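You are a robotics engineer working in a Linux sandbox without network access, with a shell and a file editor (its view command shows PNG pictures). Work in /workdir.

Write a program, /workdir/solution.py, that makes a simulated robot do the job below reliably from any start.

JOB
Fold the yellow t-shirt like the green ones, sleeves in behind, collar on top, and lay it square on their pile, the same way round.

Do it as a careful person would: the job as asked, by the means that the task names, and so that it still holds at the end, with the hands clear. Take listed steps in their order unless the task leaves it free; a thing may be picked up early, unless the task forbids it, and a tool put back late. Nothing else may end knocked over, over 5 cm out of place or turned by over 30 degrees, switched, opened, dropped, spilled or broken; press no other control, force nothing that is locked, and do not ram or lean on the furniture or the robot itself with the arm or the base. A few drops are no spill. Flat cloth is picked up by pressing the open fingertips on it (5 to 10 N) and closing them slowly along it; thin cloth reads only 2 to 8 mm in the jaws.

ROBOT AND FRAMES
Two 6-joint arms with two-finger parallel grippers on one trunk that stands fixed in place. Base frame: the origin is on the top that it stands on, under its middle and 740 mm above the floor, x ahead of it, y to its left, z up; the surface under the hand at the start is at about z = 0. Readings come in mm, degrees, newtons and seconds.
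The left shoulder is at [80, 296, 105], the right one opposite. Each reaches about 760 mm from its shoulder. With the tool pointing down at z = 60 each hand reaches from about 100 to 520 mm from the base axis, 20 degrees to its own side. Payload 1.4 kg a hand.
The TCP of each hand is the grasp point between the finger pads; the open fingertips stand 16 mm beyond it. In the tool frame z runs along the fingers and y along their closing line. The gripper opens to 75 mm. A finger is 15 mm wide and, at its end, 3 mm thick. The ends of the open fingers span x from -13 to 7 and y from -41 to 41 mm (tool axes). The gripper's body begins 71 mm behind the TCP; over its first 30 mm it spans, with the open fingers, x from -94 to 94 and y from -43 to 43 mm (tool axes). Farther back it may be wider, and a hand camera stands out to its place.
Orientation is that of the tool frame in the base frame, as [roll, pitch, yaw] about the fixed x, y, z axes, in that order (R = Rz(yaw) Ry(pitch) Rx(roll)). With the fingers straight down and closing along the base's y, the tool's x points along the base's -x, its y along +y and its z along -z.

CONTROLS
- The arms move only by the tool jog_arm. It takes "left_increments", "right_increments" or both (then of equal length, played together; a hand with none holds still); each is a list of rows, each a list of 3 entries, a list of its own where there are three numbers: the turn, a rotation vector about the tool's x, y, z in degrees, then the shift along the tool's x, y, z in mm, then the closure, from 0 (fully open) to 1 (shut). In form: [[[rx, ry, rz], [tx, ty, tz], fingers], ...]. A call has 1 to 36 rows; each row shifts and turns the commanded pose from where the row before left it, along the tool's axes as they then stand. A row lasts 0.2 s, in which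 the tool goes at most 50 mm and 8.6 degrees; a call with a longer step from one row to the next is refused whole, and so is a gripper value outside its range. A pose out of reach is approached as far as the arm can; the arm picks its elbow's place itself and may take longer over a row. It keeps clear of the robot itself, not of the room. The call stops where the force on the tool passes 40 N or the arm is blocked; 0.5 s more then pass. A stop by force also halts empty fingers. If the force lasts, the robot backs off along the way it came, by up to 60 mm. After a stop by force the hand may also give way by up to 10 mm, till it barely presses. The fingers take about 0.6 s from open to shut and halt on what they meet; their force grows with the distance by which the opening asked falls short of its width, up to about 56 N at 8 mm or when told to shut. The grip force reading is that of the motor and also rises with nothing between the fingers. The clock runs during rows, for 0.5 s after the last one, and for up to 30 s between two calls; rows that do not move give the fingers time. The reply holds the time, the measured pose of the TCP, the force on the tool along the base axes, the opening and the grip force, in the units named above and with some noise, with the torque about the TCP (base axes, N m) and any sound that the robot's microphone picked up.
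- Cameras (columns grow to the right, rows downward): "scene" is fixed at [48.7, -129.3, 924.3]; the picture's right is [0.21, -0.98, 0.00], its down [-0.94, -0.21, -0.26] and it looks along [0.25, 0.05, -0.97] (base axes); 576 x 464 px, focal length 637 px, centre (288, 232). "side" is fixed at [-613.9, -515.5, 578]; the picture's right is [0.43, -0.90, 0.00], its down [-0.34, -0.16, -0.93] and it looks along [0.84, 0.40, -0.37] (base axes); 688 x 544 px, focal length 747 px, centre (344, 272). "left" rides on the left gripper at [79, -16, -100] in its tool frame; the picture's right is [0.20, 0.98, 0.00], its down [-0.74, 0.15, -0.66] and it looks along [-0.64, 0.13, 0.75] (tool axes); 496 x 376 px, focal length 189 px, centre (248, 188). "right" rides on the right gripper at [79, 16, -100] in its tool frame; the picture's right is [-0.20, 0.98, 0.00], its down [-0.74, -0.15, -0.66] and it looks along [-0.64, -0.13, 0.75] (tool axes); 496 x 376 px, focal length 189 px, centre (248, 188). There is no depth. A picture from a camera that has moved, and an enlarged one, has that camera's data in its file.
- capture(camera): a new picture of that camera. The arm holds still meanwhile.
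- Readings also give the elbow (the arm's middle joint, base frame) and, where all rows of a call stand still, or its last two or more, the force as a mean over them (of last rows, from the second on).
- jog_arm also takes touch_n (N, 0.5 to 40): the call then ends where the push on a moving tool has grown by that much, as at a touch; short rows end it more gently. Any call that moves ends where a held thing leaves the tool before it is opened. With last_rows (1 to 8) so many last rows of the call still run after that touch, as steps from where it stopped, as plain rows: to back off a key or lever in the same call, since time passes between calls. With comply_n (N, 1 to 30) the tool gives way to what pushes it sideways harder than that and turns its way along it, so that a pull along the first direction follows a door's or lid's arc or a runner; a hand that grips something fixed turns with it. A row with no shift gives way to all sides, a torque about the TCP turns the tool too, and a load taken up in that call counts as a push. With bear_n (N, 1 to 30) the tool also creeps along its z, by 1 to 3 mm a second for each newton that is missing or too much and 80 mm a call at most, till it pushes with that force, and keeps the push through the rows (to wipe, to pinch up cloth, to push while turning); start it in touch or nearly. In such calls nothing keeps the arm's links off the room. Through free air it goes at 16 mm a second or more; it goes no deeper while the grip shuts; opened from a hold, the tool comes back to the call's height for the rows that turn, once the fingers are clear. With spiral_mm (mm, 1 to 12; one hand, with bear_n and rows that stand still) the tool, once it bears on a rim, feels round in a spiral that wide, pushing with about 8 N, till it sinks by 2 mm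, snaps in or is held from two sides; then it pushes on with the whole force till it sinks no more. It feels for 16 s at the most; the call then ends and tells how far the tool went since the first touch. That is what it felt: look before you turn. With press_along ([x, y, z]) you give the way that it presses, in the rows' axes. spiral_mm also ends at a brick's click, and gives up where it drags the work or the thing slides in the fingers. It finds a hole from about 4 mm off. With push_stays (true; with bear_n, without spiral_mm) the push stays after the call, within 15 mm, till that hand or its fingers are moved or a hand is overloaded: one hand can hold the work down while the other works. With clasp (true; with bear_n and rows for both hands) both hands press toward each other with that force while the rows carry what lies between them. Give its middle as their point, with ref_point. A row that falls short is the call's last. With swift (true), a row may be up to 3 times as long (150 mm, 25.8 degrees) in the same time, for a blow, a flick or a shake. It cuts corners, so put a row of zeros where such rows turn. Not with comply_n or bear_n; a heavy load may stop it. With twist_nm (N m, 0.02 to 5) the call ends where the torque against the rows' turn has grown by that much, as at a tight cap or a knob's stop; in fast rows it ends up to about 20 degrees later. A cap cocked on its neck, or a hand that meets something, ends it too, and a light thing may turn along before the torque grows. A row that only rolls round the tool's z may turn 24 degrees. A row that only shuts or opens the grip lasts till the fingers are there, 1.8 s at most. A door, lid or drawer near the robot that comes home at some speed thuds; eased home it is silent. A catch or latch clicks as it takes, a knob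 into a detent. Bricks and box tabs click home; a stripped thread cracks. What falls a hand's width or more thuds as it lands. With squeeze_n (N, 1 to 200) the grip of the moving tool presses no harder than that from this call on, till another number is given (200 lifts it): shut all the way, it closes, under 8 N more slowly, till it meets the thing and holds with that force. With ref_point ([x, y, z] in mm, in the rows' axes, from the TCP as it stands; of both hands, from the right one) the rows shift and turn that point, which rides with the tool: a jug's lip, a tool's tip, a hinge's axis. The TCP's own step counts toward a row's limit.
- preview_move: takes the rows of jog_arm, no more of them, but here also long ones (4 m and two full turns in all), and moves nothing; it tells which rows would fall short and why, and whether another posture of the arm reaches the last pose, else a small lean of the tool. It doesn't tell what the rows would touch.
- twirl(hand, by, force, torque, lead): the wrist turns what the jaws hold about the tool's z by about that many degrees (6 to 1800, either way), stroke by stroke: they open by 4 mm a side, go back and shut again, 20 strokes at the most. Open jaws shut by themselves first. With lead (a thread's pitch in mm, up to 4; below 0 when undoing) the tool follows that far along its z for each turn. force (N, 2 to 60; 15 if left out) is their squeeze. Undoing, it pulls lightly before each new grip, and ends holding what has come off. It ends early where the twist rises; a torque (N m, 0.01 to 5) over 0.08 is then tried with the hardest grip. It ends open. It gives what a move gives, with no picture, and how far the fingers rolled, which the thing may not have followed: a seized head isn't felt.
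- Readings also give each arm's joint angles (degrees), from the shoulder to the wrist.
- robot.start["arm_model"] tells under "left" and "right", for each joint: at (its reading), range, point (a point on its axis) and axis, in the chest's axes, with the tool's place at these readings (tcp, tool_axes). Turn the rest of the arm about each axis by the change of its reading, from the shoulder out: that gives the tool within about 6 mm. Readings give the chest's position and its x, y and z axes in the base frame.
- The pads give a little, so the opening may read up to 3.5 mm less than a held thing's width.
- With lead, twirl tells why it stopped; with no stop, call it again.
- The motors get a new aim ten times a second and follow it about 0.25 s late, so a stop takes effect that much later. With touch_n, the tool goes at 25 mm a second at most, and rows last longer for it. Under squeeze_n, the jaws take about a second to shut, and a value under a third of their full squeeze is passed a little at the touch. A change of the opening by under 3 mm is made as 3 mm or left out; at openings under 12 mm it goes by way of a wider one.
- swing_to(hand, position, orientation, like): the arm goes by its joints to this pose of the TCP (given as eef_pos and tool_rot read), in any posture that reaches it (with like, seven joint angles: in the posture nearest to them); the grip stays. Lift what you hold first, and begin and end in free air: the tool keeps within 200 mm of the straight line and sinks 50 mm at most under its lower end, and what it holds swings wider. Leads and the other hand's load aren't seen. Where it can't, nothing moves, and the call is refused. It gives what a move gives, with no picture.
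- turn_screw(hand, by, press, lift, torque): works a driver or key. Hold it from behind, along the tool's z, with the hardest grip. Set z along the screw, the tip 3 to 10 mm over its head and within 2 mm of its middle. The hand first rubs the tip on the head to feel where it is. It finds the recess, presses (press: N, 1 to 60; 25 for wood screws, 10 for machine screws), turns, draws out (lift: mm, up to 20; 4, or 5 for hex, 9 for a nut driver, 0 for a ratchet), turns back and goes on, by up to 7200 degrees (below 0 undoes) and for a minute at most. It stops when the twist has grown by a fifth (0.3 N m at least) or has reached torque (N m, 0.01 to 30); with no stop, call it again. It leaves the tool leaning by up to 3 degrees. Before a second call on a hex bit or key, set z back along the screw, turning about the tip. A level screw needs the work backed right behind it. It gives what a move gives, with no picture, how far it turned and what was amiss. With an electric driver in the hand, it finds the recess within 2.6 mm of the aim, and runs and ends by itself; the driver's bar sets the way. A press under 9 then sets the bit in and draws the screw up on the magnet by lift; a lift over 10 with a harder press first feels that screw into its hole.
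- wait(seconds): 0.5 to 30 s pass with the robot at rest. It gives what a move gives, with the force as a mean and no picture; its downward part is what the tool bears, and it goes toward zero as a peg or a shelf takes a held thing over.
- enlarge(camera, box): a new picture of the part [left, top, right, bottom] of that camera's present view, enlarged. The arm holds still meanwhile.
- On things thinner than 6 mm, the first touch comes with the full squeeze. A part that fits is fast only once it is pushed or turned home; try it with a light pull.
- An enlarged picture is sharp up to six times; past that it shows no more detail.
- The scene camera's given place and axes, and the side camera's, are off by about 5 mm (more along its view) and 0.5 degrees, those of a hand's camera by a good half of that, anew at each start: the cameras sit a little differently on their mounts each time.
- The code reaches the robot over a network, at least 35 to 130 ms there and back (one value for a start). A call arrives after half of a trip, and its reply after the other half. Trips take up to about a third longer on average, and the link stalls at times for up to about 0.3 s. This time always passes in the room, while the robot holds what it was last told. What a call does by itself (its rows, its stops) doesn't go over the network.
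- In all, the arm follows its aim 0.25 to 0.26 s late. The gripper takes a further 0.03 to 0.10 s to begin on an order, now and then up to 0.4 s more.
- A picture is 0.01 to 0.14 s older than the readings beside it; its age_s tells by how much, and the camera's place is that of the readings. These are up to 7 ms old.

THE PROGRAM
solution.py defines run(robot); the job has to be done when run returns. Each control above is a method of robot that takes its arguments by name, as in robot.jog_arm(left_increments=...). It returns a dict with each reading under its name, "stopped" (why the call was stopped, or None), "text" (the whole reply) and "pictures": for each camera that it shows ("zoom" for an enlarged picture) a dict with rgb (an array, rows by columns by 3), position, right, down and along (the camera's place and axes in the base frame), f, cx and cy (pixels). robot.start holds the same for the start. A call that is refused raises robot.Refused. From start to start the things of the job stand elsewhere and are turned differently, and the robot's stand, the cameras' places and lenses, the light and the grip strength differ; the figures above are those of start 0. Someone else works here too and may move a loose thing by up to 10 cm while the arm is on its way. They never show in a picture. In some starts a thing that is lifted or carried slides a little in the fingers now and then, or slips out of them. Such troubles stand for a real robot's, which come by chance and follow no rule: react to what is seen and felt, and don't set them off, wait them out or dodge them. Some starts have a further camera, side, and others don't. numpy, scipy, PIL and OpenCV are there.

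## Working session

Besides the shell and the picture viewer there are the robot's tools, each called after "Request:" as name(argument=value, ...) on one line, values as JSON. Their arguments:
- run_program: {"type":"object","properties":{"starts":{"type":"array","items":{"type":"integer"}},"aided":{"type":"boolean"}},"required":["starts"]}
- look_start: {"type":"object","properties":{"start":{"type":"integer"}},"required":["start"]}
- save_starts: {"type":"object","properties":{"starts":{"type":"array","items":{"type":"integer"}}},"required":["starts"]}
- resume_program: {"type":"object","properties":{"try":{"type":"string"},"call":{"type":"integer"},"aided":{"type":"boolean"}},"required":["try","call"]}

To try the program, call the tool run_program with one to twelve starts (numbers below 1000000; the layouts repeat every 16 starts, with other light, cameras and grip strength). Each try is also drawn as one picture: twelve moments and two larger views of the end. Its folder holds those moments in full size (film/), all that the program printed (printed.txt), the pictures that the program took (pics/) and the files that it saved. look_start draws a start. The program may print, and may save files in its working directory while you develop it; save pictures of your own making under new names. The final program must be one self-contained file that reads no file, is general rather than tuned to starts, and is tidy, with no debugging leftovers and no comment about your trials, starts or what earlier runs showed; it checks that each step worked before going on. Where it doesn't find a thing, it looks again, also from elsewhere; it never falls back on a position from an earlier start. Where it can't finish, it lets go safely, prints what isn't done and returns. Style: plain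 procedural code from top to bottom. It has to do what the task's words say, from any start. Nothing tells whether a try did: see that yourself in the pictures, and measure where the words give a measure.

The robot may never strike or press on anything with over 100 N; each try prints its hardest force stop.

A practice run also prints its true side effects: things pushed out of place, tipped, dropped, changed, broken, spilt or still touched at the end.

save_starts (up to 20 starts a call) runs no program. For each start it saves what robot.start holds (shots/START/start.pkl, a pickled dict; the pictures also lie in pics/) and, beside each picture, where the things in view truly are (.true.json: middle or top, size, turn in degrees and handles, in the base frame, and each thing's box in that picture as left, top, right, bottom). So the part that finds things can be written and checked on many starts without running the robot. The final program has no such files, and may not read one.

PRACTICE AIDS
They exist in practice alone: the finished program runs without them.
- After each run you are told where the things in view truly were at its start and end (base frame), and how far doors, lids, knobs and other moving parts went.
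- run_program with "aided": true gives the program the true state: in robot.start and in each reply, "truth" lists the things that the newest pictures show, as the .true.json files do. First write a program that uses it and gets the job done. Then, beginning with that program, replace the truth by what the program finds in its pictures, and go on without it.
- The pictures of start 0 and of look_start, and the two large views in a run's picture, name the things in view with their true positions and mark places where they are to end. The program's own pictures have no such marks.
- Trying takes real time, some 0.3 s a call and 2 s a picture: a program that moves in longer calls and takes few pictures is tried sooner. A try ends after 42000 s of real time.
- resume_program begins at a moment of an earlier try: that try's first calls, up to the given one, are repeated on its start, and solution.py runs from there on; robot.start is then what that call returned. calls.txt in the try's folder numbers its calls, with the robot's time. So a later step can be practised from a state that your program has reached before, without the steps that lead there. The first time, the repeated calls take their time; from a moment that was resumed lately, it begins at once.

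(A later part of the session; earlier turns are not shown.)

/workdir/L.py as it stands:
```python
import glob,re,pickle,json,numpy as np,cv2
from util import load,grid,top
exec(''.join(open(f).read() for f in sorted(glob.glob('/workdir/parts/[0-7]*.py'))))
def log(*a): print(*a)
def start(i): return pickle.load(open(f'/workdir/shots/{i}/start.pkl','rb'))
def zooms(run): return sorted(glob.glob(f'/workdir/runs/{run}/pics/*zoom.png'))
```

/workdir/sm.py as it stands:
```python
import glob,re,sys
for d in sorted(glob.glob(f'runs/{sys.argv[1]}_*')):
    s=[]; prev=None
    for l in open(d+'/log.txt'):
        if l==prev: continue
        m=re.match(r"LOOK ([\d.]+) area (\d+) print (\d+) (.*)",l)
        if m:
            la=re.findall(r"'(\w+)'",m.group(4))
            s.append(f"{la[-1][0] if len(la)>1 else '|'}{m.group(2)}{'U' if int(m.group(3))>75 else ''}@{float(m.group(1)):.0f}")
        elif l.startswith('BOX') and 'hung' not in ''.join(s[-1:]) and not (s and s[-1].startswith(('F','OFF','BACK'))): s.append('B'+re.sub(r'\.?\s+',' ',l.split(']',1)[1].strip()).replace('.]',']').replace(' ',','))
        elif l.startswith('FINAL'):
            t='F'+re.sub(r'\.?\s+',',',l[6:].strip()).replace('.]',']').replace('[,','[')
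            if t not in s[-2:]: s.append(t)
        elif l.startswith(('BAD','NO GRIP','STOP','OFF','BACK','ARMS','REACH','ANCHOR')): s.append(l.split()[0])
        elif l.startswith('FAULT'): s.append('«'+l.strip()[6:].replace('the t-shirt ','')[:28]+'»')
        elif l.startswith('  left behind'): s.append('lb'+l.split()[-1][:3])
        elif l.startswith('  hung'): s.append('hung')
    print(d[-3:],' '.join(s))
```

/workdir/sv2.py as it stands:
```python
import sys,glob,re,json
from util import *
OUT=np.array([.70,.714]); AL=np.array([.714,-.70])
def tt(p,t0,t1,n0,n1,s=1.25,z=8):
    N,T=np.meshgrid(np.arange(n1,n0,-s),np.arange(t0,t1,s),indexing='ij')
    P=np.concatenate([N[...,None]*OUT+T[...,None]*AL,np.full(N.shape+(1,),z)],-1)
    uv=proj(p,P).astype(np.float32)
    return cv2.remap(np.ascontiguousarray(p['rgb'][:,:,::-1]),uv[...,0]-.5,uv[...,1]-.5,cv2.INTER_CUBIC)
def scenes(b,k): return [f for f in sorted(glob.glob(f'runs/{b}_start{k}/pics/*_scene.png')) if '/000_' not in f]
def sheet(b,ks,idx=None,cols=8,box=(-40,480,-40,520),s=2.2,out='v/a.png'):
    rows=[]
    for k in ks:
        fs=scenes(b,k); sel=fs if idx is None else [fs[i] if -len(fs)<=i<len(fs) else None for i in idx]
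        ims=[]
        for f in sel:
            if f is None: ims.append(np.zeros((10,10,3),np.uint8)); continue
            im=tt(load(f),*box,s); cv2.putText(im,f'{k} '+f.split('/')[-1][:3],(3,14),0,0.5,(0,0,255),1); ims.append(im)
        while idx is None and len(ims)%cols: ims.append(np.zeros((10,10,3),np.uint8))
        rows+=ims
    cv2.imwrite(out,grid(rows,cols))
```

```bash
cd /workdir; cat parts/60_fold.py parts/65_slide.py
```

```text
# ---------------------------------------------------------------- folding
# The shirt lies face down. Its sides are folded in with their sleeves, and its shoulders are then laid on its hem.

SHORT = 20.0
FLIP_SPIN = {"left": 70.0, "right": -65.0}


def crease_at(stations):
    """How far from the middle line the sides are folded: the hem stays wider than the shoulders that are to lie on it."""
    return 92.0 - 0.026 * stations


def places_on(body, stations, offsets):
    """Places at stations along the body's middle line and offsets to the left of it."""
    return body["hem"] + np.stack(np.broadcast_arrays(stations, offsets), -1) @ frame_of(body["axis"])


def side_edge(shirt, body, side, stations):
    """How far from the body's middle line the cloth ends on one side (1 left of the axis, -1 right)."""
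    return np.nan_to_num(side * edges_along(shirt["points"], body["hem"], body["axis"], stations)[:, int(side > 0)])


def hem_edge(shirt, body, offset):
    """The station at which the cloth begins, at an offset to the left of the body's middle line."""
    starts = edges_along(shirt["points"], body["hem"], -left_of(body["axis"]), np.array([-6.0, 0.0, 6.0]) - offset)[:, 0]
    return np.median(np.nan_to_num(starts))


def near_hem(shirt, body, side):
    """The place on one side's edge that lies a finger's width from the hem: its station and its offset."""
    offset = side_edge(shirt, body, side, [28.0])[0]
    station = np.clip(hem_edge(shirt, body, side * (offset - 20.0)) + 18.0, 5.0, 60.0)
    return station, side_edge(shirt, body, side, [station])[0]


def on_sleeve(shirt, body, side):
    """The place on one sleeve's edge by which it takes the shoulder along: its station and its offset."""
    stations = np.arange(275.0, 345.0, 5.0)
    offsets = side_edge(shirt, body, side, stations)
    near_mast = np.maximum(140.0 - np.linalg.norm(places_on(body, stations, side * (offsets - 10.0)), axis=1), 0.0)
    best = np.argmax(offsets + 0.6 * stations - 5.0 * near_mast)
    return stations[best], offsets[best]


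def followed(body, side, before, after):
    """The body's frame, turned about the collar as far as a fold on one side has dragged the edge on the other."""
    stations, out = np.arange(20.0, 230.0, 10.0), -side * left_of(body["axis"])
    edge = places_on(body, stations, -side * side_edge(before, body, -side, stations))
    shifts = reach_past(after, edge, out) / (1.0 - stations / 460.0)
    hem = body["hem"] + (np.nanmedian(shifts) if np.isfinite(shifts).sum() > 3 else 0.0) * out
    return {**body, "hem": hem, "axis": unit(places_on(body, 460.0, 0.0) - hem)}


def draw_to_crease(robot, before, body, side, places):
    """Draws a held flap on until its fold lies on the crease; each hand minds the part of it that is nearest."""
    stations, out = np.arange(20.0, 380.0, 10.0), side * left_of(body["axis"])
    for first in (True, False, False):
        shirt = shirt_in(scene_picture(robot), least=0.05)
        past = np.full(len(stations), np.nan)
        if shirt:
            past = reach_past(shirt, places_on(followed(body, side, before, shirt), stations, side * crease_at(stations)), out)
        more = {}
        for hand, (station, _) in places.items():
            mine = np.isfinite(past) & (np.abs(stations - station - 20.0) < 85.0)
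            more[hand] = np.clip(1.8 * np.median(past[mine]), -8.0, 36.0) if mine.sum() > 2 else SHORT * first
        log("  past", last["time"], np.nan_to_num(past[::2], nan=99).round().astype(int).tolist(), np.round(list(more.values())))  # DEV
        if not first and max(more.values()) < 8.0:
            break
        if not carry(robot, {h: [changed(aim[h], aim[h][:2] - more[h] * out, aim[h][2] - 8.0 * first)] for h in places}, 80.0, rest=1):
            return False
    return True


def to_fold_in(shirt, body, side):
    """The places on one side's edge by which it has to be folded in: hand -> (station, offset)."""
    stations = np.arange(15.0, body["length"] - 30.0, 5.0)
    offsets = side_edge(shirt, body, side, stations)
    excess = offsets - crease_at(stations)
    log("STRIP", last["time"], side, offsets[::4].round().astype(int).tolist(), excess.max().round())  # DEV
    if np.percentile(excess, 30.0) > 40.0:
        return {"left": near_hem(shirt, body, side), "right": on_sleeve(shirt, body, side)}
    k = np.argmax(excess)
    return {"left" if stations[k] < 200.0 else "right": (stations[k], offsets[k])} if excess[k] > 20.0 else {}


def fold_in(robot, shirt, body, side, places):
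    """Folds one side's edge in over the back. places: hand -> (station, offset) on that edge.

    A sleeve that is held low is also drawn toward the hem, which brings its shoulder in."""
    out = side * left_of(body["axis"])
    wishes = {h: (places_on(body, station, side * (offset - 20.0)), heading(out), 30.0) for h, (station, offset) in places.items()}
    held = take_hold(robot, grips_for(wishes), {hand: -out for hand in places}, dict.fromkeys(places, 20.0))
    if held is None:
        return
    routes = {}
    for hand, (station, offset) in places.items():
        hold, depth = held[hand]
        beyond, sleeve = offset - crease_at(station), station > 260.0
        step = -max(2.0 * (beyond - depth) - SHORT * (1.8 if sleeve else 1.0), beyond + 4.0) * out
        routes[hand] = arc(hand, hold, step - sleeve * 0.3 * max(340.0 - station, 0.0) * body["axis"], 22.0 if sleeve else 18.0, 0.42, 30.0)
    if carry(robot, routes, 140.0) and draw_to_crease(robot, shirt, body, side, places):
        let_go(robot, {hand: -18.0 * out for hand in places}, gap=20.0)


def fold_sides(robot, shirt, body):
    """Folds both sides with their sleeves in behind. Returns the strip as it is seen and its frame, or None if it is not straight."""
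    for folds_left in range(5, -1, -1):
        side, places = max(((side, to_fold_in(shirt, body, side)) for side in (-1.0, 1.0)), key=lambda wish: len(wish[1]))
        if not places or not folds_left:
            break
        fold_in(robot, shirt, body, side, places)
        before, shirt = shirt, look(robot)
        body = followed(body, side, before, shirt)
    stations = np.arange(200.0, 370.0, 10.0)
    width = np.median(side_edge(shirt, body, -1.0, stations) + side_edge(shirt, body, 1.0, stations))
    return (shirt, body) if not places and width > FOLDED[1] - 38.0 else None


def corner_ways(axis, degrees):
    """For each hand the way out of its corner of the collar's end, so far round from the axis toward that hand."""
    aside = -np.sign(left_of(axis) @ ALONG) * left_of(axis)
    return {hand: toward(degrees) @ [axis, side * aside] for hand, side in SIDE.items()}


def take_corners(robot, corners, ways, depths, lean=0.0, least=0.0, aside=0.0):
    """Pinches two corners (hand -> corner), each along its way out; the left hand makes room for the right.

    With the hands leaned outward, their outer fingers scoop up the lowest layer too."""
    held = {}
    for hand in SIDE:
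        grips = grips_for({hand: (corners[hand] - depths[hand] * ways[hand], heading(ways[hand]), 0.0)}, 2.0)
        grips = grips and {hand: within_reach(hand, tipped(hand, grips[hand], ways[hand], lean))[0]}
        hold = take_hold(robot, grips, {hand: -ways[hand]}, {hand: depths[hand]}, depths[hand] + 16.0, least, aside)
        if hold is None:
            return None
        held[hand] = hold[hand][0]
        if hand == "left" and not carry(robot, {hand: [changed(held[hand], z=20.0, tilt=50.0, lean=-8.0)]}, 200.0):
            return None
    return held


def fold_over(robot, strip, body):
    """Lifts the strip by its shoulders, which draws the hem within easy reach, and lays them on the hem's corners.

    Returns for each hand the place on its side's edge that lies a finger's width from the hem; None if it has failed."""
    axis, across = body["axis"], left_of(body["axis"])
    corners = {hand: end_of(strip, way) for hand, way in corner_ways(axis, 65.0).items()}
    held = take_corners(robot, {h: corners[h] + 10.0 * (axis + s * across) for h, s in SIDE.items()}, corner_ways(axis, 45.0), dict.fromkeys(SIDE, 28.0), 6.0, 2.4)
    if held is None:
        return None

    def routes_by(*steps):
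        return leaned_apart({h: [carried(h, hold, hold[:2] + step - 3.0 * SIDE[h] * across, z, turn=share * FLIP_SPIN[h]) for step, z, share in steps]
                             for h, hold in held.items()})

    if not carry(robot, routes_by((0.0, 40.0, 0.0), (10.0 * axis, 120.0, 0.25), (10.0 * axis, 200.0, 0.45)), 170.0):
        return None
    show("  lifted")  # DEV
    shirt = shirt_in(scene_picture(robot), least=0.05) or strip
    lower = {"hem": places_on(body, np.mean([hem_edge(shirt, body, offset) for offset in (-45.0, 0.0, 45.0)]), 0.0), "axis": axis}
    stations = np.arange(20.0, 90.0, 10.0)
    middle = 0.5 * np.median(side_edge(shirt, lower, 1.0, stations) - side_edge(shirt, lower, -1.0, stations))
    step = places_on(lower, 1.0, middle) - np.mean(list(corners.values()), axis=0)
    hems = {h: places_on(lower, *np.multiply(near_hem(shirt, lower, -s), [1.0, -s])) for h, s in SIDE.items()}
    log("HALF", last["time"], round(lower["hem"] @ OUT), round(middle), (frame_of(axis) @ step).round(), [((c - body["hem"]) @ frame_of(axis).T).round() for c in corners.values()], [((v[:2] - body["hem"]) @ frame_of(axis).T).round() for v in held.values()], [near_hem(shirt, lower, s) for s in (-1., 1.)])  # DEV
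    laying = ((170.0, 200.0, 0.55), (85.0, 135.0, 0.8), (25.0, 70.0, 1.0), (0.0, 36.0, 1.0))
    if not set_down(robot, routes_by(*[(step + back * axis, z, share) for back, z, share in laying]), 170.0):
        return None
    show("  half")  # DEV
    let_go(robot, {hand: 26.0 * way for hand, way in corner_ways(-axis, 35.0).items()}, gap=20.0)
    return hems


def is_neat(box):
    """Whether a shirt that lies folded on the table is of about the right size and square."""
    return (np.abs(box["size"] - FOLDED + [8.0, 4.0]) < [24.0, 26.0]).all() and box["fill"] > 0.88 and box["out"] < 20.0


def fold_up(robot, shirt, body):
    """Folds the flat shirt. Returns how it is seen then, with its box and its hem's corners; None if it is not neat."""
    strip = fold_sides(robot, shirt, body)
    if strip is None:
        return None
    shirt, body = strip
    for _ in range(2):
        hems = fold_over(robot, shirt, body)
        shirt = look(robot)
        box = box_of(shirt, -body["axis"])
        boxed(box)  # DEV
        if box["size"][0] < body["length"] - 30.0:
            break
    return {**shirt, **box, "hems": hems} if hems and is_neat(box) else None


# ---------------------------------------------------------------- bringing the pile within reach
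# A pile that stands too far off for the left hand is slid nearer with two fingertips, and put back afterwards.
# It runs straight when it is pushed square to an edge, or by a corner along its diagonal.

FAR, NEAR = 792.0, 752.0


def left_reach(middle, axis):
    """How far the left hand has to reach to lay a shirt on a pile that stands so."""
    return max(reach("left", middle + np.array(place) @ frame_of(axis)) for place in ((-105.0, 62.0), (75.0, 62.0)))


def push_for(middle, axis, step, lead):
    """How to slide a pile by a step, with the fingertips leading by about so many degrees: a cost and the first touch."""
    way, frame = unit(step), frame_of(axis)
    beside, line = np.outer([27.0, -27.0], left_of(way)), frame @ way + 1e-6
    a, b = middle + beside + np.outer(((-0.5 * np.sign(line) * FOLDED - beside @ frame.T) / line).max(1), way)
    leads, rolls, flips = np.array([(k, roll, flip) for k in np.arange(-35.0, 26.0, 5.0) for roll in np.arange(-18.0, 19.0, 3.0) for flip in (0.0, 180.0)]).T
    turns = Rot.from_euler("ZXY", np.stack([np.full(len(leads), heading(a - b) - 90.0), rolls, -leads], 1), degrees=True)
    axes = (turns * Rot.from_rotvec(np.outer(flips, UP), degrees=True)).as_matrix() @ DOWN
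    poses = [pose_of("right", np.array([*(0.5 * (a + b) + shift), 20.0]), axes, max(opening(np.linalg.norm(a - b)), 0.0))
             for shift in (-10.0 * way, -55.0 * way, step)]
    cost = np.abs(lead - leads) + 0.15 * np.minimum(leads + 15.0, 0.0) ** 2 + 0.25 * rolls ** 2 + 0.02 * np.abs(poses[0][:, 5])
    cost -= 20.0 * np.minimum(np.min([slack("right", some) for some in poses], axis=0), 0.0)
    return cost.min(), poses[0][np.argmin(cost)]


def steps_home(pile, home):
    """The two pushes, square to its edges, that bring the pile to its home, in their better order; and their cost."""
    steps = [way * ((home - pile["middle"]) @ way) for way in frame_of(pile["axis"])]
    steps = [step for step in steps if np.linalg.norm(step) > 14.0]
    orders = [(sum(push_for(pile["middle"] + sum(order[:k]), pile["axis"], step, 15.0)[0] for k, step in enumerate(order)), order)
              for order in (steps, steps[::-1])]
    return min(orders, key=lambda order: order[0])


def step_nearer(pile):
    """The step that brings the pile within the left hand's reach: along its diagonal, or else across, which shears it more."""
    middle, axis, found = pile["middle"], pile["axis"], []
    for degrees, cost in ((36.0, 0.0), (90.0, 150.0)):
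        way = toward(heading(axis) + degrees)
        step = way * next((k for k in np.arange(20.0, 250.0, 10.0) if left_reach(middle + k * way, axis) < NEAR), 250.0)
        cost += push_for(middle, axis, step, 5.0)[0] + 3.0 * steps_home({**pile, "middle": middle + step}, middle)[0]
        found.append((cost + 0.5 * np.linalg.norm(step), step))
    return min(found, key=lambda f: f[0])[1]


def slide_pile(robot, middle, axis, step, lead):
    """Slides the pile by a step and returns where that has put its middle.

    The fingertips feel for the table and then keep just above it, at the lowest shirt."""
    touch = push_for(middle, axis, step, lead)[1]
    axes, way = axes_of("right", touch)[0], unit(step)
    front = max(22.0 * axes[:2, 2] @ way / axes[2, 2], 0.0)
    run_up, length = front + 32.0, np.linalg.norm(step) - front

    def at(along, z, lag=0.0):
        xy = touch[:2] + along * way
        return pose_of("right", np.array([*xy, z + droop_of("right", xy)]) + lag, axes, touch[6])

    if not move(robot, {"right": route_to("right", at(-run_up, 40.0), 130.0)}, speed=300.0):
        return middle
    lag = np.append(0.5 * (aim["right"] - measured("right"))[:2], 0.0)
    move(robot, {"right": [at(-run_up, -10.0, lag)]}, speed=50.0)
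    show("  felt", ["right"])  # DEV
    height, lag[2] = min(measured("right")[2] - at(-run_up, 0.0)[2], 10.0) + 3.0, 2.0
    stations = np.linspace(15.0 - run_up, length, int((length + run_up) / 20.0) + 1)
    for along in [-run_up, *stations]:
        if not move(robot, {"right": [at(along, height, lag)]}, speed=120.0):
            break
        log("   ", round(along), (measured("right") - at(along, height))[:6].round().astype(int).tolist(), lag.round(), np.round(last["right_force"]))  # DEV
        off = (at(along, height) - measured("right"))[:3]
        lag = np.clip(lag + 0.6 * off + min(off[2] + 2.0, 0.0) * UP, -22.0, 22.0)
    along = (measured("right") - touch)[:2] @ way
    log("  slid", round(along + front), "of", round(length + front), "front", round(front), "lead", round(-np.degrees(np.arctan(axes[:2, 2] @ way / axes[2, 2]))), measured("right")[:3].round())  # DEV
    move(robot, {"right": [at(along - 25.0, 30.0), at(along - 25.0, 130.0)]})
    return middle + max(along + front, 0.0) * way
```

```bash
cd /workdir; cat parts/70_stack.py parts/80_job.py
```

```text
# ---------------------------------------------------------------- onto the pile
# The folded shirt is hung by the corners of its collar's end and laid on the pile, crease first.

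CORNER = 80.0
STRETCH = {"left": np.array([-6.0, 9.0]), "right": np.array([2.0, -9.0])}
TURNING_RADIUS = 80.0
NOT_SQUARE = "the t-shirt does not lie square on the pile"


def view_of(xy, radius=165.0):
    """The pose from which the right hand's camera sees all round a place, as straight from above as it can."""
    steps = np.arange(-200.0, 201.0, 40.0)
    ranges = (xy[0] + steps, xy[1] + steps, np.arange(230.0, 451.0, 55.0), np.arange(15.0, 76.0, 15.0), np.arange(-45.0, 46.0, 15.0),
              np.arange(-105.0, 106.0, 35.0), (opening(14.0),))
    poses = np.stack(np.meshgrid(*ranges, indexing="ij"), -1).reshape(-1, 7)
    axes, lens = axes_of("right", poses), room["right lens"]
    rim = np.array([[*(xy + radius * toward(a)), PILE_TOP] for a in np.arange(0.0, 360.0, 30.0)])
    pixels, depth = project(lens, (rim - poses[:, None, :3]) @ axes)
    column, row = np.abs(pixels[..., 0] - lens["cx"]), pixels[..., 1] - lens["cy"]
    seen = (depth > 50.0) & (column < lens["cx"] - 20.0) & (row > 15.0 - lens["cy"]) & (row < np.minimum(1.3 * column - 55.0, 70.0))
    sight = poses[:, :3] + axes @ lens["position"] - [*xy, PILE_TOP]
    cost = 25.0 * (~seen).sum(1) + np.degrees(np.arccos(sight[:, 2] / np.linalg.norm(sight, axis=1)))
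    poses = poses[np.argsort(cost + 0.02 * np.abs(poses[:, 5]) + 0.05 * np.abs(poses[:, 4]))[:10000]]
    return poses[np.argmax(slack("right", poses) >= 4.0)]


def look_from(robot, pose):
    """A picture of the right hand's camera from a pose."""
    move(robot, {"right": route_to("right", pose, 150.0)}, speed=300.0, rest=2)
    reply = robot.capture(camera="right")
    told(reply)  # DEV
    return reply["pictures"]["right"]


def set_right(robot, middle, axis):
    """The pile's middle as the right hand finds it from close above the right corner of its crease, or None."""
    to_middle, found = PILE_CORNER @ frame_of(axis), None
    axes = Rot.from_euler("z", heading(axis) - 90.0, degrees=True).as_matrix() @ DOWN
    for _ in range(3):
        pose = pose_of("right", np.array([*(middle - 0.5 * to_middle), PILE_TOP + 50.0]), axes, opening(14.0))
        corner = pile_corner(look_from(robot, tipped("right", pose, -to_middle, 25.0)), measured("right")[:3], axis)
        log("  corner", corner is not None and (frame_of(axis) @ (corner + to_middle - middle)).round())  # DEV
        if corner is None or np.linalg.norm(corner + to_middle - middle) > 100.0:
            break
        found, guess, middle = corner + to_middle, middle, corner + to_middle
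        if np.linalg.norm(found - guess) < 30.0:
            break
    return found


def find_pile(robot, *guesses):
    """The pile, with the pose from which it was seen from above."""
    for guess in guesses + (spot(590.0, 60.0), spot(600.0, -130.0), spot(600.0, 250.0), spot(400.0, 100.0)):
        for _ in range(3):
            pose = view_of(guess)
            picture, tips = look_from(robot, pose), measured("right")[:3]
            pile = pile_in(picture, tips)
            if pile is None:
                break
            if pile["sure"] and np.linalg.norm(pile["middle"] - guess) < 70.0:
                closer = pile_in(picture, tips, set_right(robot, pile["middle"], pile["axis"]))
                return {**(closer if closer["sure"] else pile), "view": pose}
            guess = pile["middle"]
    raise Unfinished("the pile of green t-shirts can't be seen")


def holds_at(hand, seam, point, axis, slant):
    """Poses that hold a corner of the collar's end while the shirt trails from it at a slant; and their costs.

    seam is the line, in the tool's axes, along which the cloth leaves the fingers; it may bend about this line."""
    poses = np.array([[*point, tilt, lean, 0.0, 1.0] for tilt in np.arange(-20.0, 111.0, 4.0) for lean in np.arange(-12.0, 61.0, 4.0)])
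    down, inward = -np.array([*toward(slant)[1] * axis, toward(slant)[0]]), np.array([*-SIDE[hand] * left_of(axis), 0.0])
    ahead, along = frame_of(toward(CORNER)) @ [down, inward]
    seen = along @ axes_of(hand, poses)
    poses[:, 5] = np.clip(wrap(np.degrees(np.arctan2(seen[:, 1], seen[:, 0])) - heading(seam)), -135.0, 25.0)
    poses = np.vstack([changed(np.zeros(7), spin=roll) + poses for roll in (0.0, 15.0, 30.0)])
    axes = axes_of(hand, poses)
    off = axes @ seam - along
    cost = (off ** 2).sum(1) - axes[:, :, 2] @ (0.5 * ahead - {"left": 0.3, "right": 1.6}[hand] * UP)
    cost -= 3.0 * np.minimum(slack(hand, poses) - 1.0, 0.0)
    best = np.argsort(cost)[np.arange(30) ** 2]
    return poses[best], cost[best]


def best_pair(left, right):
    """Of poses with costs for the left hand and for the right, the best two that keep the arms apart."""
    i, j = np.indices((len(left[0]), len(right[0]))).reshape(2, -1)
    best = np.argmin(left[1][i] + right[1][j] - 0.1 * np.minimum(arms_apart(left[0][i], right[0][j]) - 32.0, 0.0))
    return {"left": left[0][i[best]], "right": right[0][j[best]]}


def laying_routes(held, box, pile):
    """Routes that hang the folded shirt from its collar's end, and lay it on the pile, crease first."""
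    axis, middle = pile["axis"], pile["middle"]
    places = {h: frame_of(box["axis"]) @ (hold[:2] - box["middle"]) + STRETCH[h] for h, hold in held.items()}
    length = 0.5 * (box["size"][0] + places["left"][0] + places["right"][0])
    farthest = max(reach("left", middle + (places["left"] - [back, 0.0]) @ frame_of(axis)) for back in (0.0, length))
    middle = middle - np.clip(farthest - 780.0, 0.0, 14.0) * toward(facing("left", middle))
    turn, low, high = wrap(heading(axis) - heading(box["axis"])), PILE_TOP + 30.0, PILE_TOP + length + 25.0
    ways = corner_ways(box["axis"], CORNER)
    seams = {h: -SIDE[h] * left_of(ways[h]) @ axes_of(h, hold)[0, :2] for h, hold in held.items()}

    def step(at, way, back, z, slant):
        spots = {h: at + (places[h] - [back, 0.0]) @ frame_of(way) for h in SIDE}
        return best_pair(*(holds_at(h, seams[h], [*xy, max(z, low + 0.45 * droop_of(h, xy))], way, slant) for h, xy in spots.items()))

    pairs = [{"left": aim["left"], "right": changed(held["right"], z=24.0)}, step(box["middle"], box["axis"], 35.0, 100.0, 45.0),
             step(box["middle"], box["axis"], 120.0, 175.0, 0.0)]
    pairs += [step((1.0 - s) * box["middle"] + s * middle, toward(heading(box["axis"]) + s * turn), back, high, 0.0)
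              for s, back in ((0.0, 150.0), (0.5, 150.0), (1.0, length + 6.0))]
    pairs += [step(middle, axis, share * length, low + rise * (high - low), slant)
              for share, rise, slant in ((1.01, 0.82, 0.0), (0.57, 0.52, 25.0), (0.19, 0.16, 60.0), (0.0, 0.0, 80.0))]
    return {h: [pair[h] for pair in pairs] for h in SIDE}


def take_pack(robot, pack, farther):
    """Pinches the folded shirt at the two corners where its shoulders lie on its hem, with all their layers."""
    axis, ways = pack["axis"], corner_ways(pack["axis"], CORNER)
    frame, corners, depths = {"hem": pack["middle"], "axis": axis}, {}, {}
    for hand, side in SIDE.items():
        hem = frame_of(axis) @ (pack["hems"][hand] - pack["middle"])
        station = np.clip(hem[0] - 3.0, 0.5 * pack["size"][0] - 55.0, 0.5 * pack["size"][0] - 28.0) - farther
        edge = side_edge(pack, frame, side, [station])[0]
        corners[hand], depths[hand] = places_on(frame, station, side * edge), np.clip(edge - side * hem[1] + 32.0, 36.0, 52.0)
        log("  holds", hand, hem.round(), round(station), round(edge))  # DEV
    return take_corners(robot, corners, ways, depths, 14.0, 3.3, -10.0 * axis)


def lift_pack(robot, pack, pile):
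    """Raises the folded shirt by its collar's end. Returns the rest of its way to the pile, or None.

    If its hem stays behind on the table, the shoulders are laid back on it and it is taken anew."""
    for farther in (0.0, 10.0, 20.0):
        held = take_pack(robot, pack, farther)
        routes = held and laying_routes(held, pack, pile)
        if held and carry(robot, {h: route[:3] for h, route in routes.items()}, 200.0):
            seen = shirt_in(scene_picture(robot), least=0.05)
            behind = seen and ((seen["points"] - 0.5 * (held["left"] + held["right"])[:2]) @ pack["axis"]).max()
            show("  raised"); log("  left behind", behind)  # DEV
            if seen is None or behind < 18.0:
                return {h: route[3:] for h, route in routes.items()}
            lows = {h: changed(hold, z=32.0, tilt=routes[h][1][3]) for h, hold in held.items()}
            set_down(robot, {h: [routes[h][1], changed(low, z=50.0), low] for h, low in lows.items()}, 150.0)
            let_go(robot, {h: 22.0 * way for h, way in corner_ways(pack["axis"], CORNER).items()})
        shirt = look(robot)
        pack = {**pack, **shirt, **box_of(shirt, pack["axis"])}
        boxed(pack)  # DEV
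        if not is_neat(pack):
            break
    return None


def lay_on_pile(robot, pack, pile):
    """Carries the folded shirt to the pile and lays it down there. False if the hands lose it or get no hold."""
    routes = lift_pack(robot, pack, pile)
    if routes is None or not carry(robot, {h: route[:3] for h, route in routes.items()}, 200.0, rest=1):
        return False
    show("  hung"); peek(robot)  # DEV
    if not set_down(robot, {h: route[3:] for h, route in routes.items()}, 150.0):
        return False
    show("  laid"); peek(robot)  # DEV
    away = {"left": -40.0 * toward(facing("left", aim["left"])), "right": 14.0 * corner_ways(pile["axis"], CORNER)["right"]}
    let_go(robot, away, gap=28.0, stay=True)
    let_go(robot, hands=["left"])
    return True


def draw_by_edge(robot, at, way, step):
    """Draws a place on the shirt's edge over the pile by a step; way leads out of that edge."""
    grips = grips_for({"right": (at - 26.0 * way, heading(way), 0.0)}, PILE_TOP + 6.0)
    held = take_hold(robot, grips, {"right": -way}, gap=52.0)
    if held is None:
        return
    hold = held["right"][0]
    if set_down(robot, {"right": [carried("right", hold, hold[:2] + share * step, hold[2] + 18.0) for share in (0.0, 0.7, 1.0)]}, 90.0):
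        show("  drawn", ["right"])  # DEV
        let_go(robot, {"right": 6.0 * way}, gap=40.0, hands=["right"], stay=True)


def offset_on(shirt, pile):
    """How far the shirt is shifted along and across the pile, and how far it is turned on it."""
    return frame_of(pile["axis"]) @ (shirt["middle"] - pile["middle"]), wrap(heading(shirt["axis"]) - heading(pile["axis"]))


def square_up(robot, pile):
    """Draws a shirt that lies neatly on the pile, but not square, into place. Returns it as it is seen then, or None.

    It is drawn by the edge that has to lead; a hold beside the middle of that edge turns it too."""
    frame = frame_of(pile["axis"])
    for pulls_left in (3, 2, 1, 0):
        shirt = shirt_on(robot, pile)
        if not pulls_left or fault_of(shirt, pile, 20.0) != NOT_SQUARE:
            return shirt
        shift, turn = offset_on(shirt, pile)
        if np.abs(shift).max() < 10.0 and abs(turn) < 7.0:
            return shirt
        k = int(abs(shift[0]) < max(abs(shift[1]), 10.0))
        way, length = np.copysign(1.0, -shift[k]) * frame[k], max(abs(shift[k]), 10.0)
        beside = np.clip(TURNING_RADIUS ** 2 * np.radians(turn) / length, -50.0, 50.0)
        hold = 0.5 * shirt["size"][k] * way + beside * left_of(way)
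        log("OFF", last["time"], shift.round(), round(turn), k, round(beside))  # DEV
        draw_by_edge(robot, shirt["middle"] + hold, way, length * (way - beside / TURNING_RADIUS ** 2 * left_of(hold)))


def shirt_on(robot, pile):
    """The yellow shirt with its box, and how far the green shows beyond that, as seen from above the pile; or None."""
    picture = drooped(look_from(robot, pile["view"]), measured("right")[:3], pile["droop"])
    shirt = shirt_in(picture, PILE_TOP + 16.0)
    if shirt is None:
        return None
    box, (colours, shown) = box_of(shirt, pile["axis"]), sample(picture, GRID, PILE_TOP)
    green = GRID[ndimage.binary_opening(np.logical_and(*green_mask(colours, shown & on_table(GRID))))]
    beyond = (np.abs((green - box["middle"]) @ frame_of(box["axis"]).T) - 0.5 * box["size"]).max(1)
    return {**shirt, **box, "green": np.sort(np.append(np.zeros(80), beyond[beyond < 140.0]))[-80]}


def fault_of(shirt, pile, tolerance=25.0):
    """What is wrong with the way the shirt lies on the pile, or None. Its edges may be off the pile's by tolerance."""
    if shirt is None or np.linalg.norm(shirt["middle"] - pile["middle"]) > 100.0:
        return "the t-shirt is not on the pile"
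    (shift, turn), excess = offset_on(shirt, pile), np.abs(shirt["size"] - FOLDED)
    boxed(shirt); log("FINAL", shift.round(), round(turn), shirt["size"].round(), "green", round(shirt["green"]))  # DEV
    to_collar = frame_of(shirt["axis"]) @ (shirt["middle"] - shirt["print"].mean(0)) if face_up(shirt) else np.zeros(2)
    if to_collar[0] < 10.0 or abs(turn) > 20.0:
        return "the t-shirt is not the same way round as the others"
    if (excess > [21.0, 24.0]).any() or shirt["fill"] < 0.86 or shirt["out"] > 16.0 or abs(to_collar[1]) > 24.0:
        return "the t-shirt is not folded neatly to the size of the others"
    if (np.abs(shift) + 0.5 * excess > tolerance).any() or abs(turn) > 0.35 * tolerance:
        return NOT_SQUARE
    return "the green t-shirts show beside the yellow one" if shirt["green"] > 30.0 else None


def take_off(robot, shirt, pile):
    """Lifts the shirt off the pile, as far as it lies on it, and draws it out on the table."""
    local = (shirt["points"] - pile["middle"]) @ frame_of(pile["axis"]).T
    inside = ndimage.binary_erosion(shirt["mask"], iterations=10)[shirt["mask"]]
    above = inside & (np.abs(local) < 0.5 * FOLDED - 35.0).all(1)
    if above.any():
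        xy = shirt["points"][above][np.argmax(local[above] @ [1.0, -1.0])]
        grips = grips_for({"right": (xy, facing("right", xy) + 90.0, 45.0)}, PILE_TOP + 10.0)
        if take_hold(robot, grips, {"right": -pile["axis"]}) and carry(robot, {"right": [held_at("right", xy, 400.0)]}, 200.0):
            draw_out(robot)


def bring_near(robot):
    """Finds the pile and, if the left hand can't reach over it, slides it nearer. Returns it as it stands then."""
    pile = room["pile"] = find_pile(robot, *([room["pile"]["middle"]] if "pile" in room else []))
    room.setdefault("home", pile)
    for _ in range(3):
        if left_reach(pile["middle"], pile["axis"]) > FAR:
            log("STEP", step_nearer(pile).round())  # DEV
            room["pile"] = {**pile, "middle": slide_pile(robot, pile["middle"], pile["axis"], step_nearer(pile), 5.0)}
            pile = room["pile"] = find_pile(robot, room["pile"]["middle"])
    let_go(robot)
    return pile


def from_home():
    return np.linalg.norm(room["pile"]["middle"] - room["home"]["middle"]) if "home" in room else 0.0


def put_back(robot, shirt):
    """Slides the pile back to where it stood. A shirt that lies neatly on it shows where it gets to, and is returned as seen there."""
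    home = room["home"]
    for tolerance in (24.0, 36.0, 42.0):
        if from_home() < tolerance:
            break
        pile, middle, before = room["pile"], room["pile"]["middle"], shirt
        for step in steps_home(pile, home["middle"])[1]:
            log("STEP", step.round())  # DEV
            middle = slide_pile(robot, middle, pile["axis"], step, 20.0)
        room["pile"] = {**home, "middle": middle, "axis": pile["axis"]}
        shirt = before and shirt_on(robot, room["pile"])
        if shirt:
            room["pile"]["middle"] = pile["middle"] + shirt["middle"] - before["middle"]
            room["pile"]["axis"] = toward(heading(pile["axis"]) + heading(shirt["axis"]) - heading(before["axis"]))
        log("BACK", last["time"], (room["pile"]["middle"] - home["middle"]).round())  # DEV
    return shirt


def stack_up(robot, pack):
    """Puts the folded shirt on the pile, and the pile back in its place if it lies well.

    Returns the shirt as it is seen then, and what is wrong with it."""
    pile = bring_near(robot)
    if not lay_on_pile(robot, pack, pile):
        let_go(robot)
    shirt = square_up(robot, pile)
    fault = fault_of(shirt, pile)
    if fault is None:
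        shirt = put_back(robot, shirt)
        fault = fault_of(shirt, room["pile"], 32.0)
    return shirt, fault


# ---------------------------------------------------------------- the job

def get_ready(robot):
    """Takes in how the arms and the cameras stand, and clears the view of the table."""
    last.update(robot.start)
    for hand in SIDE:
        aim[hand] = measured(hand)
    pictures = robot.start["pictures"]
    room["scene error"] = scene_error(pictures["scene"])
    room["side"] = pictures.get("side")  # DEV
    axes, picture = axes_of("right", aim["right"])[0], pictures["right"]
    room["right lens"] = {**picture, "position": (np.asarray(picture["position"], float) - aim["right"][:3]) @ axes,
                          **{k: np.asarray(picture[k], float) @ axes for k in ("right", "down", "along")}}
    let_go(robot)


def do_job(robot):
    """Spreads, folds and stacks the shirt; begins again from the table while the result is not neat."""
    fault = "the t-shirt is not folded"
    while last["time"] < PATIENCE:
        pack = fold_up(robot, *spread_out(robot))
        if pack is None:
            log("BAD FOLD", last["time"])  # DEV
            continue
        shirt, fault = stack_up(robot, pack)
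        log("FAULT", last["time"], fault)  # DEV
        if fault is None:
            return
        if last["time"] > PATIENCE - 250.0:
            break
        if shirt:
            take_off(robot, shirt, room["pile"])
        if not holds("right"):
            let_go(robot)
    raise Unfinished(fault)


def run(robot):
    get_ready(robot)
    try:
        do_job(robot)
        print("The t-shirt lies folded on the pile.")
    except Unfinished as why:
        log("UNFINISHED", why)  # DEV
        print("Not done:", why)
        let_go(robot)
        if "home" in room:
            put_back(robot, None)
    if from_home() > 48.0:
        print("Not done: the pile is not back in its place")
    let_go(robot)
```

```bash
cd /workdir; python sm.py 039; for k in 113 125 126; do echo == $k; grep -v truth runs/039_start$k/log.txt | head -24 | cut -c1-200; done
```

```text
112 |30@2 d106@33 h134@54 B47,[219,192],0.99,10 lb-49 hung F[-5,2],0,[222,195],green,0 «180.9 None»
113 |30@2 d105@76 h137U@95 s119U@115 e96@143 h122@163 ARMS ARMS ARMS B34,[220,238],0.95,11 BAD |50U@227 d91U@259 e119U@281 h128U@301 s100U@328 e94@355 h130@379 B41,[222,200],0.97,12 lb-48 hung F[-0,-15],1,[215,204],green,0 OFF F[3,-12],2,[215,205],green,0 OFF F[5,-9],2,[214,211],green,0 «543.5 is not folded neatly t» |52@558 d57@592 e91@618 BACK
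114 |30@3 d105@33 h133@53 ARMS B47,[209,187],0.97,11 lb-29 hung F[11,-14],-4,[207,193],green,17 OFF F[12,-7],-4,[208,205],green,15 OFF F[10,-7],-4,[207,203],green,14 «215.0 is not folded neatly t» |43@230 d55U@263 e81@284 e83U@304 d70U@334 e80@355 h90@381 h101@400 e92@421 h101@440 h102@460 e85@492 h103@511 h103@531 ARMS e87@558 h98@583 h100@603 e71@622 h87@641
117 |30@2 d108@33 h136@53 ARMS B55,[213,184],0.97,14 lb-39 hung F[-5,-10],3,[213,199],green,0 «177.2 None»
119 |30@2 d106@39 h136@59 STOP ARMS B54,[213,184],0.98,11 lb-34 hung F[1,-7],-2,[214,196],green,0 BACK F[1,-7],-2,[217,186],green,23 «230.3 None»
120 |29@3 d100@39 h138@59 STOP STOP STOP REACH STOP REACH REACH REACH ARMS B43,[217,202],0.97,11 lb-47 hung F[-15,-3],3,[202,191],green,10 «189.3 is not folded neatly t» |37@204 d89U@244 e97@269 h134@289 STOP STOP ARMS B47,[222,220],0.96,13 BAD |47U@372 d47@452 d103@525 h135U@545 s107U@577 e85@603 e104@633
122 |30@2 d104@33 h135@53 B44,[220,193],0.98,9 lb-50 hung F[-3,1],2,[212,192],green,0 BACK F[-3,0],2,[215,185],green,8 «208.8 None»
125 |30@3 d30@26 d70@99 e114@122 h133U@142 s100U@169 e87@204 d71@242 e89@272 h115@293 h116@312 e96@332 h122@359 B42,[212,227],0.93,14 BAD |45U@443 d85U@504 h119U@523 s107U@552 e87@580 e68@606 d51@637
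126 |30@2 d109@87 h137U@107 s99U@136 e93@165 h134@185 B45,[226,200],0.97,8 lb-31 hung F[-11,-10],4,[217,222],green,0 «325.4 is not folded neatly t» |42@340 d40@389 d51@445 e64@476 e83@506 d47U@545 d85@609 e102@637
127 |31@2 d104@32 h130@53 ARMS B39,[216,190],0.98,11 B42,[212,188],0.96,12 lb13. hung F[-23,7],-14,[204,195],green,30 «206.2 is not folded neatly t» |43@220 d87@264 e92@284 h135@304 B50,[217,203],0.97,15 lb-12 hung F[-5,-6],-1,[214,200],green,1 «430.0 None»
== 113
   green [397.0, -492.0, 31.0] 66.0 0
   green [397.0, -480.0, 10.0] 63.0 0
LOOK 2.4 area 30 print 0 ['none']
  hover 5.3 r [153,-178,45,-12,1,0] e[-7,-6,7] gap 45.7
  pinch 9.2 r [167,-173,21,-10,1,0] e[-1,1,5] gap 0.0
  hover 12.7 r [148,-180,40,-12,1,0] e[-6,-7,8] gap 44.0
  pinch 16.1 r [161,-172,15,-10,1,0] e[-2,2,5] gap 0.0
  hover 19.4 r [146,-183,30,-4,1,28] e[-11,-12,4] gap 44.0
  pinch 22.8 r [162,-171,6,-1,1,30] e[-3,1,2] gap 0.0
  hover 27.0 r [271,-232,25,-1,0,-26] e[-4,0,5] gap 36.0
  pinch 30.4 r [266,-228,11,-1,0,-26] e[-4,0,20] gap 1.9
  drawn 36.4 258
  hover 40.8 r [330,-53,28,-2,0,84] e[-8,-7,8] gap 35.9
  pinch 44.1 r [336,-48,3,1,0,86] e[3,3,20] gap 2.6
  drawn 50.0 447
  hover 52.9 l [309,157,28,-1,-1,-5] e[-7,3,8] gap 37.1
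  pinch 56.2 l [314,143,2,1,-2,-6] e[1,-3,15] gap 3.7
  THICK ['left']
  hover 59.6 l [303,140,29,-1,0,-5] e[-6,3,9] gap 27.7
  pinch 63.0 l [307,132,3,1,0,-5] e[2,2,15] gap 4.4
  widen 407 403
LOOK 75.5 area 105 print 46 ['none', 'drawn', 'diagonal']
  hover 79.7 l [294,265,26,-2,-1,33] e[-9,1,6] gap 37.4 r [492,64,49,34,2,-3] e[-2,-6,12] gap 37.4
  pinch 83.1 l [304,258,2,1,0,33] e[5,0,13] gap 2.6 r [500,82,9,41,3,-3] e[24,14,26] gap 3.1
== 125
   green [450.0, -528.0, 31.0] 49.0 0
   green [453.0, -515.0, 10.0] 47.0 0
LOOK 2.7 area 30 print 0 ['none']
  hover 5.4 r [152,-173,45,-11,1,0] e[-6,-5,7] gap 45.5
  pinch 9.2 r [165,-166,21,-9,1,0] e[-2,4,5] gap 0.0
  hover 12.7 r [146,-173,39,-12,1,0] e[-5,-4,7] gap 45.1
  pinch 16.0 r [160,-168,15,-9,1,0] e[-1,3,5] gap 1.8
LOOK 25.7 area 30 print 0 ['none', 'diagonal']
  hover 28.3 r [158,-175,45,-7,1,1] e[-7,-4,7] gap 45.5
  pinch 31.6 r [174,-170,21,-5,1,1] e[-2,3,5] gap 0.0
  hover 35.0 r [156,-178,39,-11,0,0] e[-4,-7,7] gap 44.1
  pinch 38.3 r [167,-169,15,-9,0,0] e[-1,4,5] gap 0.0
  hover 41.8 r [155,-176,34,-12,0,0] e[-5,-5,8] gap 45.1
  pinch 45.1 r [167,-170,9,-9,0,0] e[-1,3,5] gap 0.0
  hover 49.3 r [287,-224,26,-1,0,-28] e[-4,1,6] gap 36.0
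  pinch 52.6 r [285,-222,15,0,0,-28] e[-1,-1,23] gap 1.8
  drawn 58.6 210
  hover 63.2 r [173,-98,26,-2,0,8] e[-4,-7,6] gap 35.7
  pinch 66.5 r [182,-91,6,0,0,9] e[-2,3,15] gap 5.6
  THICK ['right']
  hover 71.0 r [186,-106,28,-1,1,9] e[-5,-4,8] gap 28.3
  pinch 74.3 r [193,-104,7,0,1,10] e[-5,4,15] gap 3.1
  drawn 80.1 425
  hover 83.2 l [251,137,27,0,-1,-16] e[-5,0,7] gap 36.0
== 126
   green [449.0, -374.0, 31.0] 15.0 0
   green [453.0, -366.0, 10.0] 13.0 0
LOOK 2.5 area 30 print 0 ['none']
  hover 5.2 r [151,-172,45,-11,2,1] e[-8,-4,7] gap 42.9
  pinch 8.7 r [167,-167,21,-10,1,1] e[-2,4,5] gap 0.0
  hover 12.2 r [147,-176,40,-12,1,1] e[-6,-7,8] gap 43.9
  pinch 15.6 r [161,-167,14,-9,1,1] e[-2,4,4] gap 0.0
  hover 19.3 r [148,-176,34,-11,1,1] e[-5,-7,8] gap 43.9
  pinch 22.8 r [161,-167,9,-10,1,1] e[-2,3,5] gap 0.0
  hover 27.0 r [266,-230,26,-1,0,-20] e[-3,3,6] gap 36.0
  pinch 30.5 r [263,-231,11,0,0,-21] e[0,-2,19] gap 8.2
  THICK ['right']
  hover 35.3 r [250,-226,26,-2,-1,-21] e[-8,-6,6] gap 28.1
  pinch 38.7 r [253,-220,10,-1,-2,-22] e[-1,-9,18] gap 2.0
  drawn 44.8 265
  hover 50.4 r [370,-52,29,1,0,-85] e[4,-2,9] gap 37.0
  pinch 54.3 r [364,-55,1,2,-1,-85] e[10,1,19] gap 2.6
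  drawn 60.2 439
  hover 63.2 l [301,152,27,-2,-1,-11] e[-8,5,7] gap 37.0
  pinch 67.2 l [308,136,2,1,-2,-12] e[2,-4,16] gap 4.3
  THICK ['left']
  hover 70.7 l [295,133,27,-1,-1,-11] e[-8,2,7] gap 28.4
  pinch 74.1 l [302,126,4,0,0,-11] e[2,2,16] gap 3.0
  widen 406 396
```

```bash
cd /workdir; cat fin.py; cat bs2.py; cat pk.py | head -60
```

```text
from L import *
from sv2 import tt
import sys
def log(*a): pass
def topview(f,size=330):
    p=load(f); s=shirt_in(p,PILE_TOP+16)
    if s is None: return cv2.resize(cv2.imread(f),(size,size))
    ax=unit(s['points'].mean(0)-s['print'].mean(0)) if len(s['print']) else toward(45)
    b=box_of(s,ax); st=np.linspace(-165,165,size); xy=b['middle']-st[:,None,None]*b['axis']-st[None,:,None]*left_of(b['axis'])
    return np.ascontiguousarray(sample(p,xy,PILE_TOP+10)[0][...,::-1].astype(np.uint8))
if __name__=='__main__':
    cols=int(sys.argv[2]); ims=[]; size=min(2000//cols,340)
    for a in sys.argv[3:]:
        if a.isdigit():
            while len(ims)%cols: ims.append(np.zeros((size,size,3),np.uint8))
            d=f'runs/{sys.argv[1]}_start{a}'; continue
        f=glob.glob(f"{d}/pics/{a[:3]}_{dict(s='scene',S='scene',W='scene',r='right',l='left',z='zoom',v='right')[a[3]]}.png")[0]
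        im={'s':lambda: tt(load(f),50,380,70,400,330/size),'S':lambda: tt(load(f),-30,470,-20,480,500/size),'W':lambda: tt(load(f),-100,600,-130,570,700/size),'v':lambda: topview(f,size)}.get(a[3],lambda: cv2.resize(cv2.imread(f)[:300,80:420] if a[3] in 'rl' else cv2.imread(f),(size,size)))()
        cv2.putText(im,d.split('start')[1]+' '+a,(3,16),0,0.55,(0,0,255),2); ims.append(im[:size,:size])
    cv2.imwrite('v/a.png',grid(ims,cols))
from sv2 import *
import sys
def stages(d):
    k=d.split('start')[1]; b=d[5:8]
    calls=open(d+'/calls.txt').read()
    zs=sorted(glob.glob(d+'/pics/*_zoom.png')+glob.glob(d+'/pics/*_left.png'))
    return calls
if __name__=='__main__':
    for k in sys.argv[2:]:
        d=f'runs/{sys.argv[1]}_start{k}'
        print(k,' '.join(f.split('/')[-1][:-4].replace('_scene','s').replace('_right','r').replace('_left','l').replace('_zoom','z') for f in sorted(glob.glob(d+'/pics/*.png'))))
# pk.py BATCH starts: per attempt: flat, strip, lifted, pack, views on the pile
from ov import *
from sv2 import tt
import os
def events(d):
    T=[float(l.split()[1]) for l in open(d+'/calls.txt') if 'capture' in l or 'enlarge' in l]
    P=list(zip(T,[f for f in sorted(glob.glob(d+'/pics/*.png')) if '/000_' not in f]))
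    def at(t,cam): return min((abs(a-t),f) for a,f in P if f.endswith(cam+'.png'))[1]
    L=open(d+'/log.txt').read().split('\n'); out=[]; x=None; seen=set(); onpile=False
    for i,l in enumerate(L):
        if l.startswith('LOOK'): look=float(l.split()[1]); onpile=False; first=True
        if l.startswith('STRIP'):
            if first: out.append(None); out.append(('S',at(look,'scene'))); first=False
            strip=float(l.split()[1])
        if l.startswith('  lifted'): out.append(('S',at(strip,'scene'))); out.append(('S',at(float(l.split()[1]),'scene')))
        if l.startswith('PILE'): x=[float(v) for v in l.split('[')[1].split(']')[0].split()]
        if l.startswith('  hung'): onpile=True
        if l.startswith('BACK'): onpile=None
        if l.startswith('BOX') and onpile is not None:
            t=float(l.split()[1])
            if t in seen: continue
            seen.add(t); out.append(('v',at(t,'right'),x) if onpile else ('s',at(t,'scene')))
    return out
if __name__=='__main__':
    cols=int(sys.argv[2]); size=min(2000//cols,340); ims=[]
    for k in sys.argv[3:]:
        d=f'runs/{sys.argv[1]}_start{k}'
        for e in events(d):
            if e is None:
                while len(ims)%cols: ims.append(np.zeros((size,size,3),np.uint8))
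                continue
            tag=os.path.basename(e[1])[:3]
            if e[0]=='v': im=overlay(d[5:],tag,e[2],size)
            else:
                im=tt(load(e[1]),50,380,70,400,330/size) if e[0]=='s' else tt(load(e[1]),-30,470,-20,480,500/size)
                cv2.putText(im,k+' '+tag,(3,16),0,0.55,(0,0,255),2)
            ims.append(im[:size,:size])
    cv2.imwrite('v/a.png',grid(ims,cols))
```

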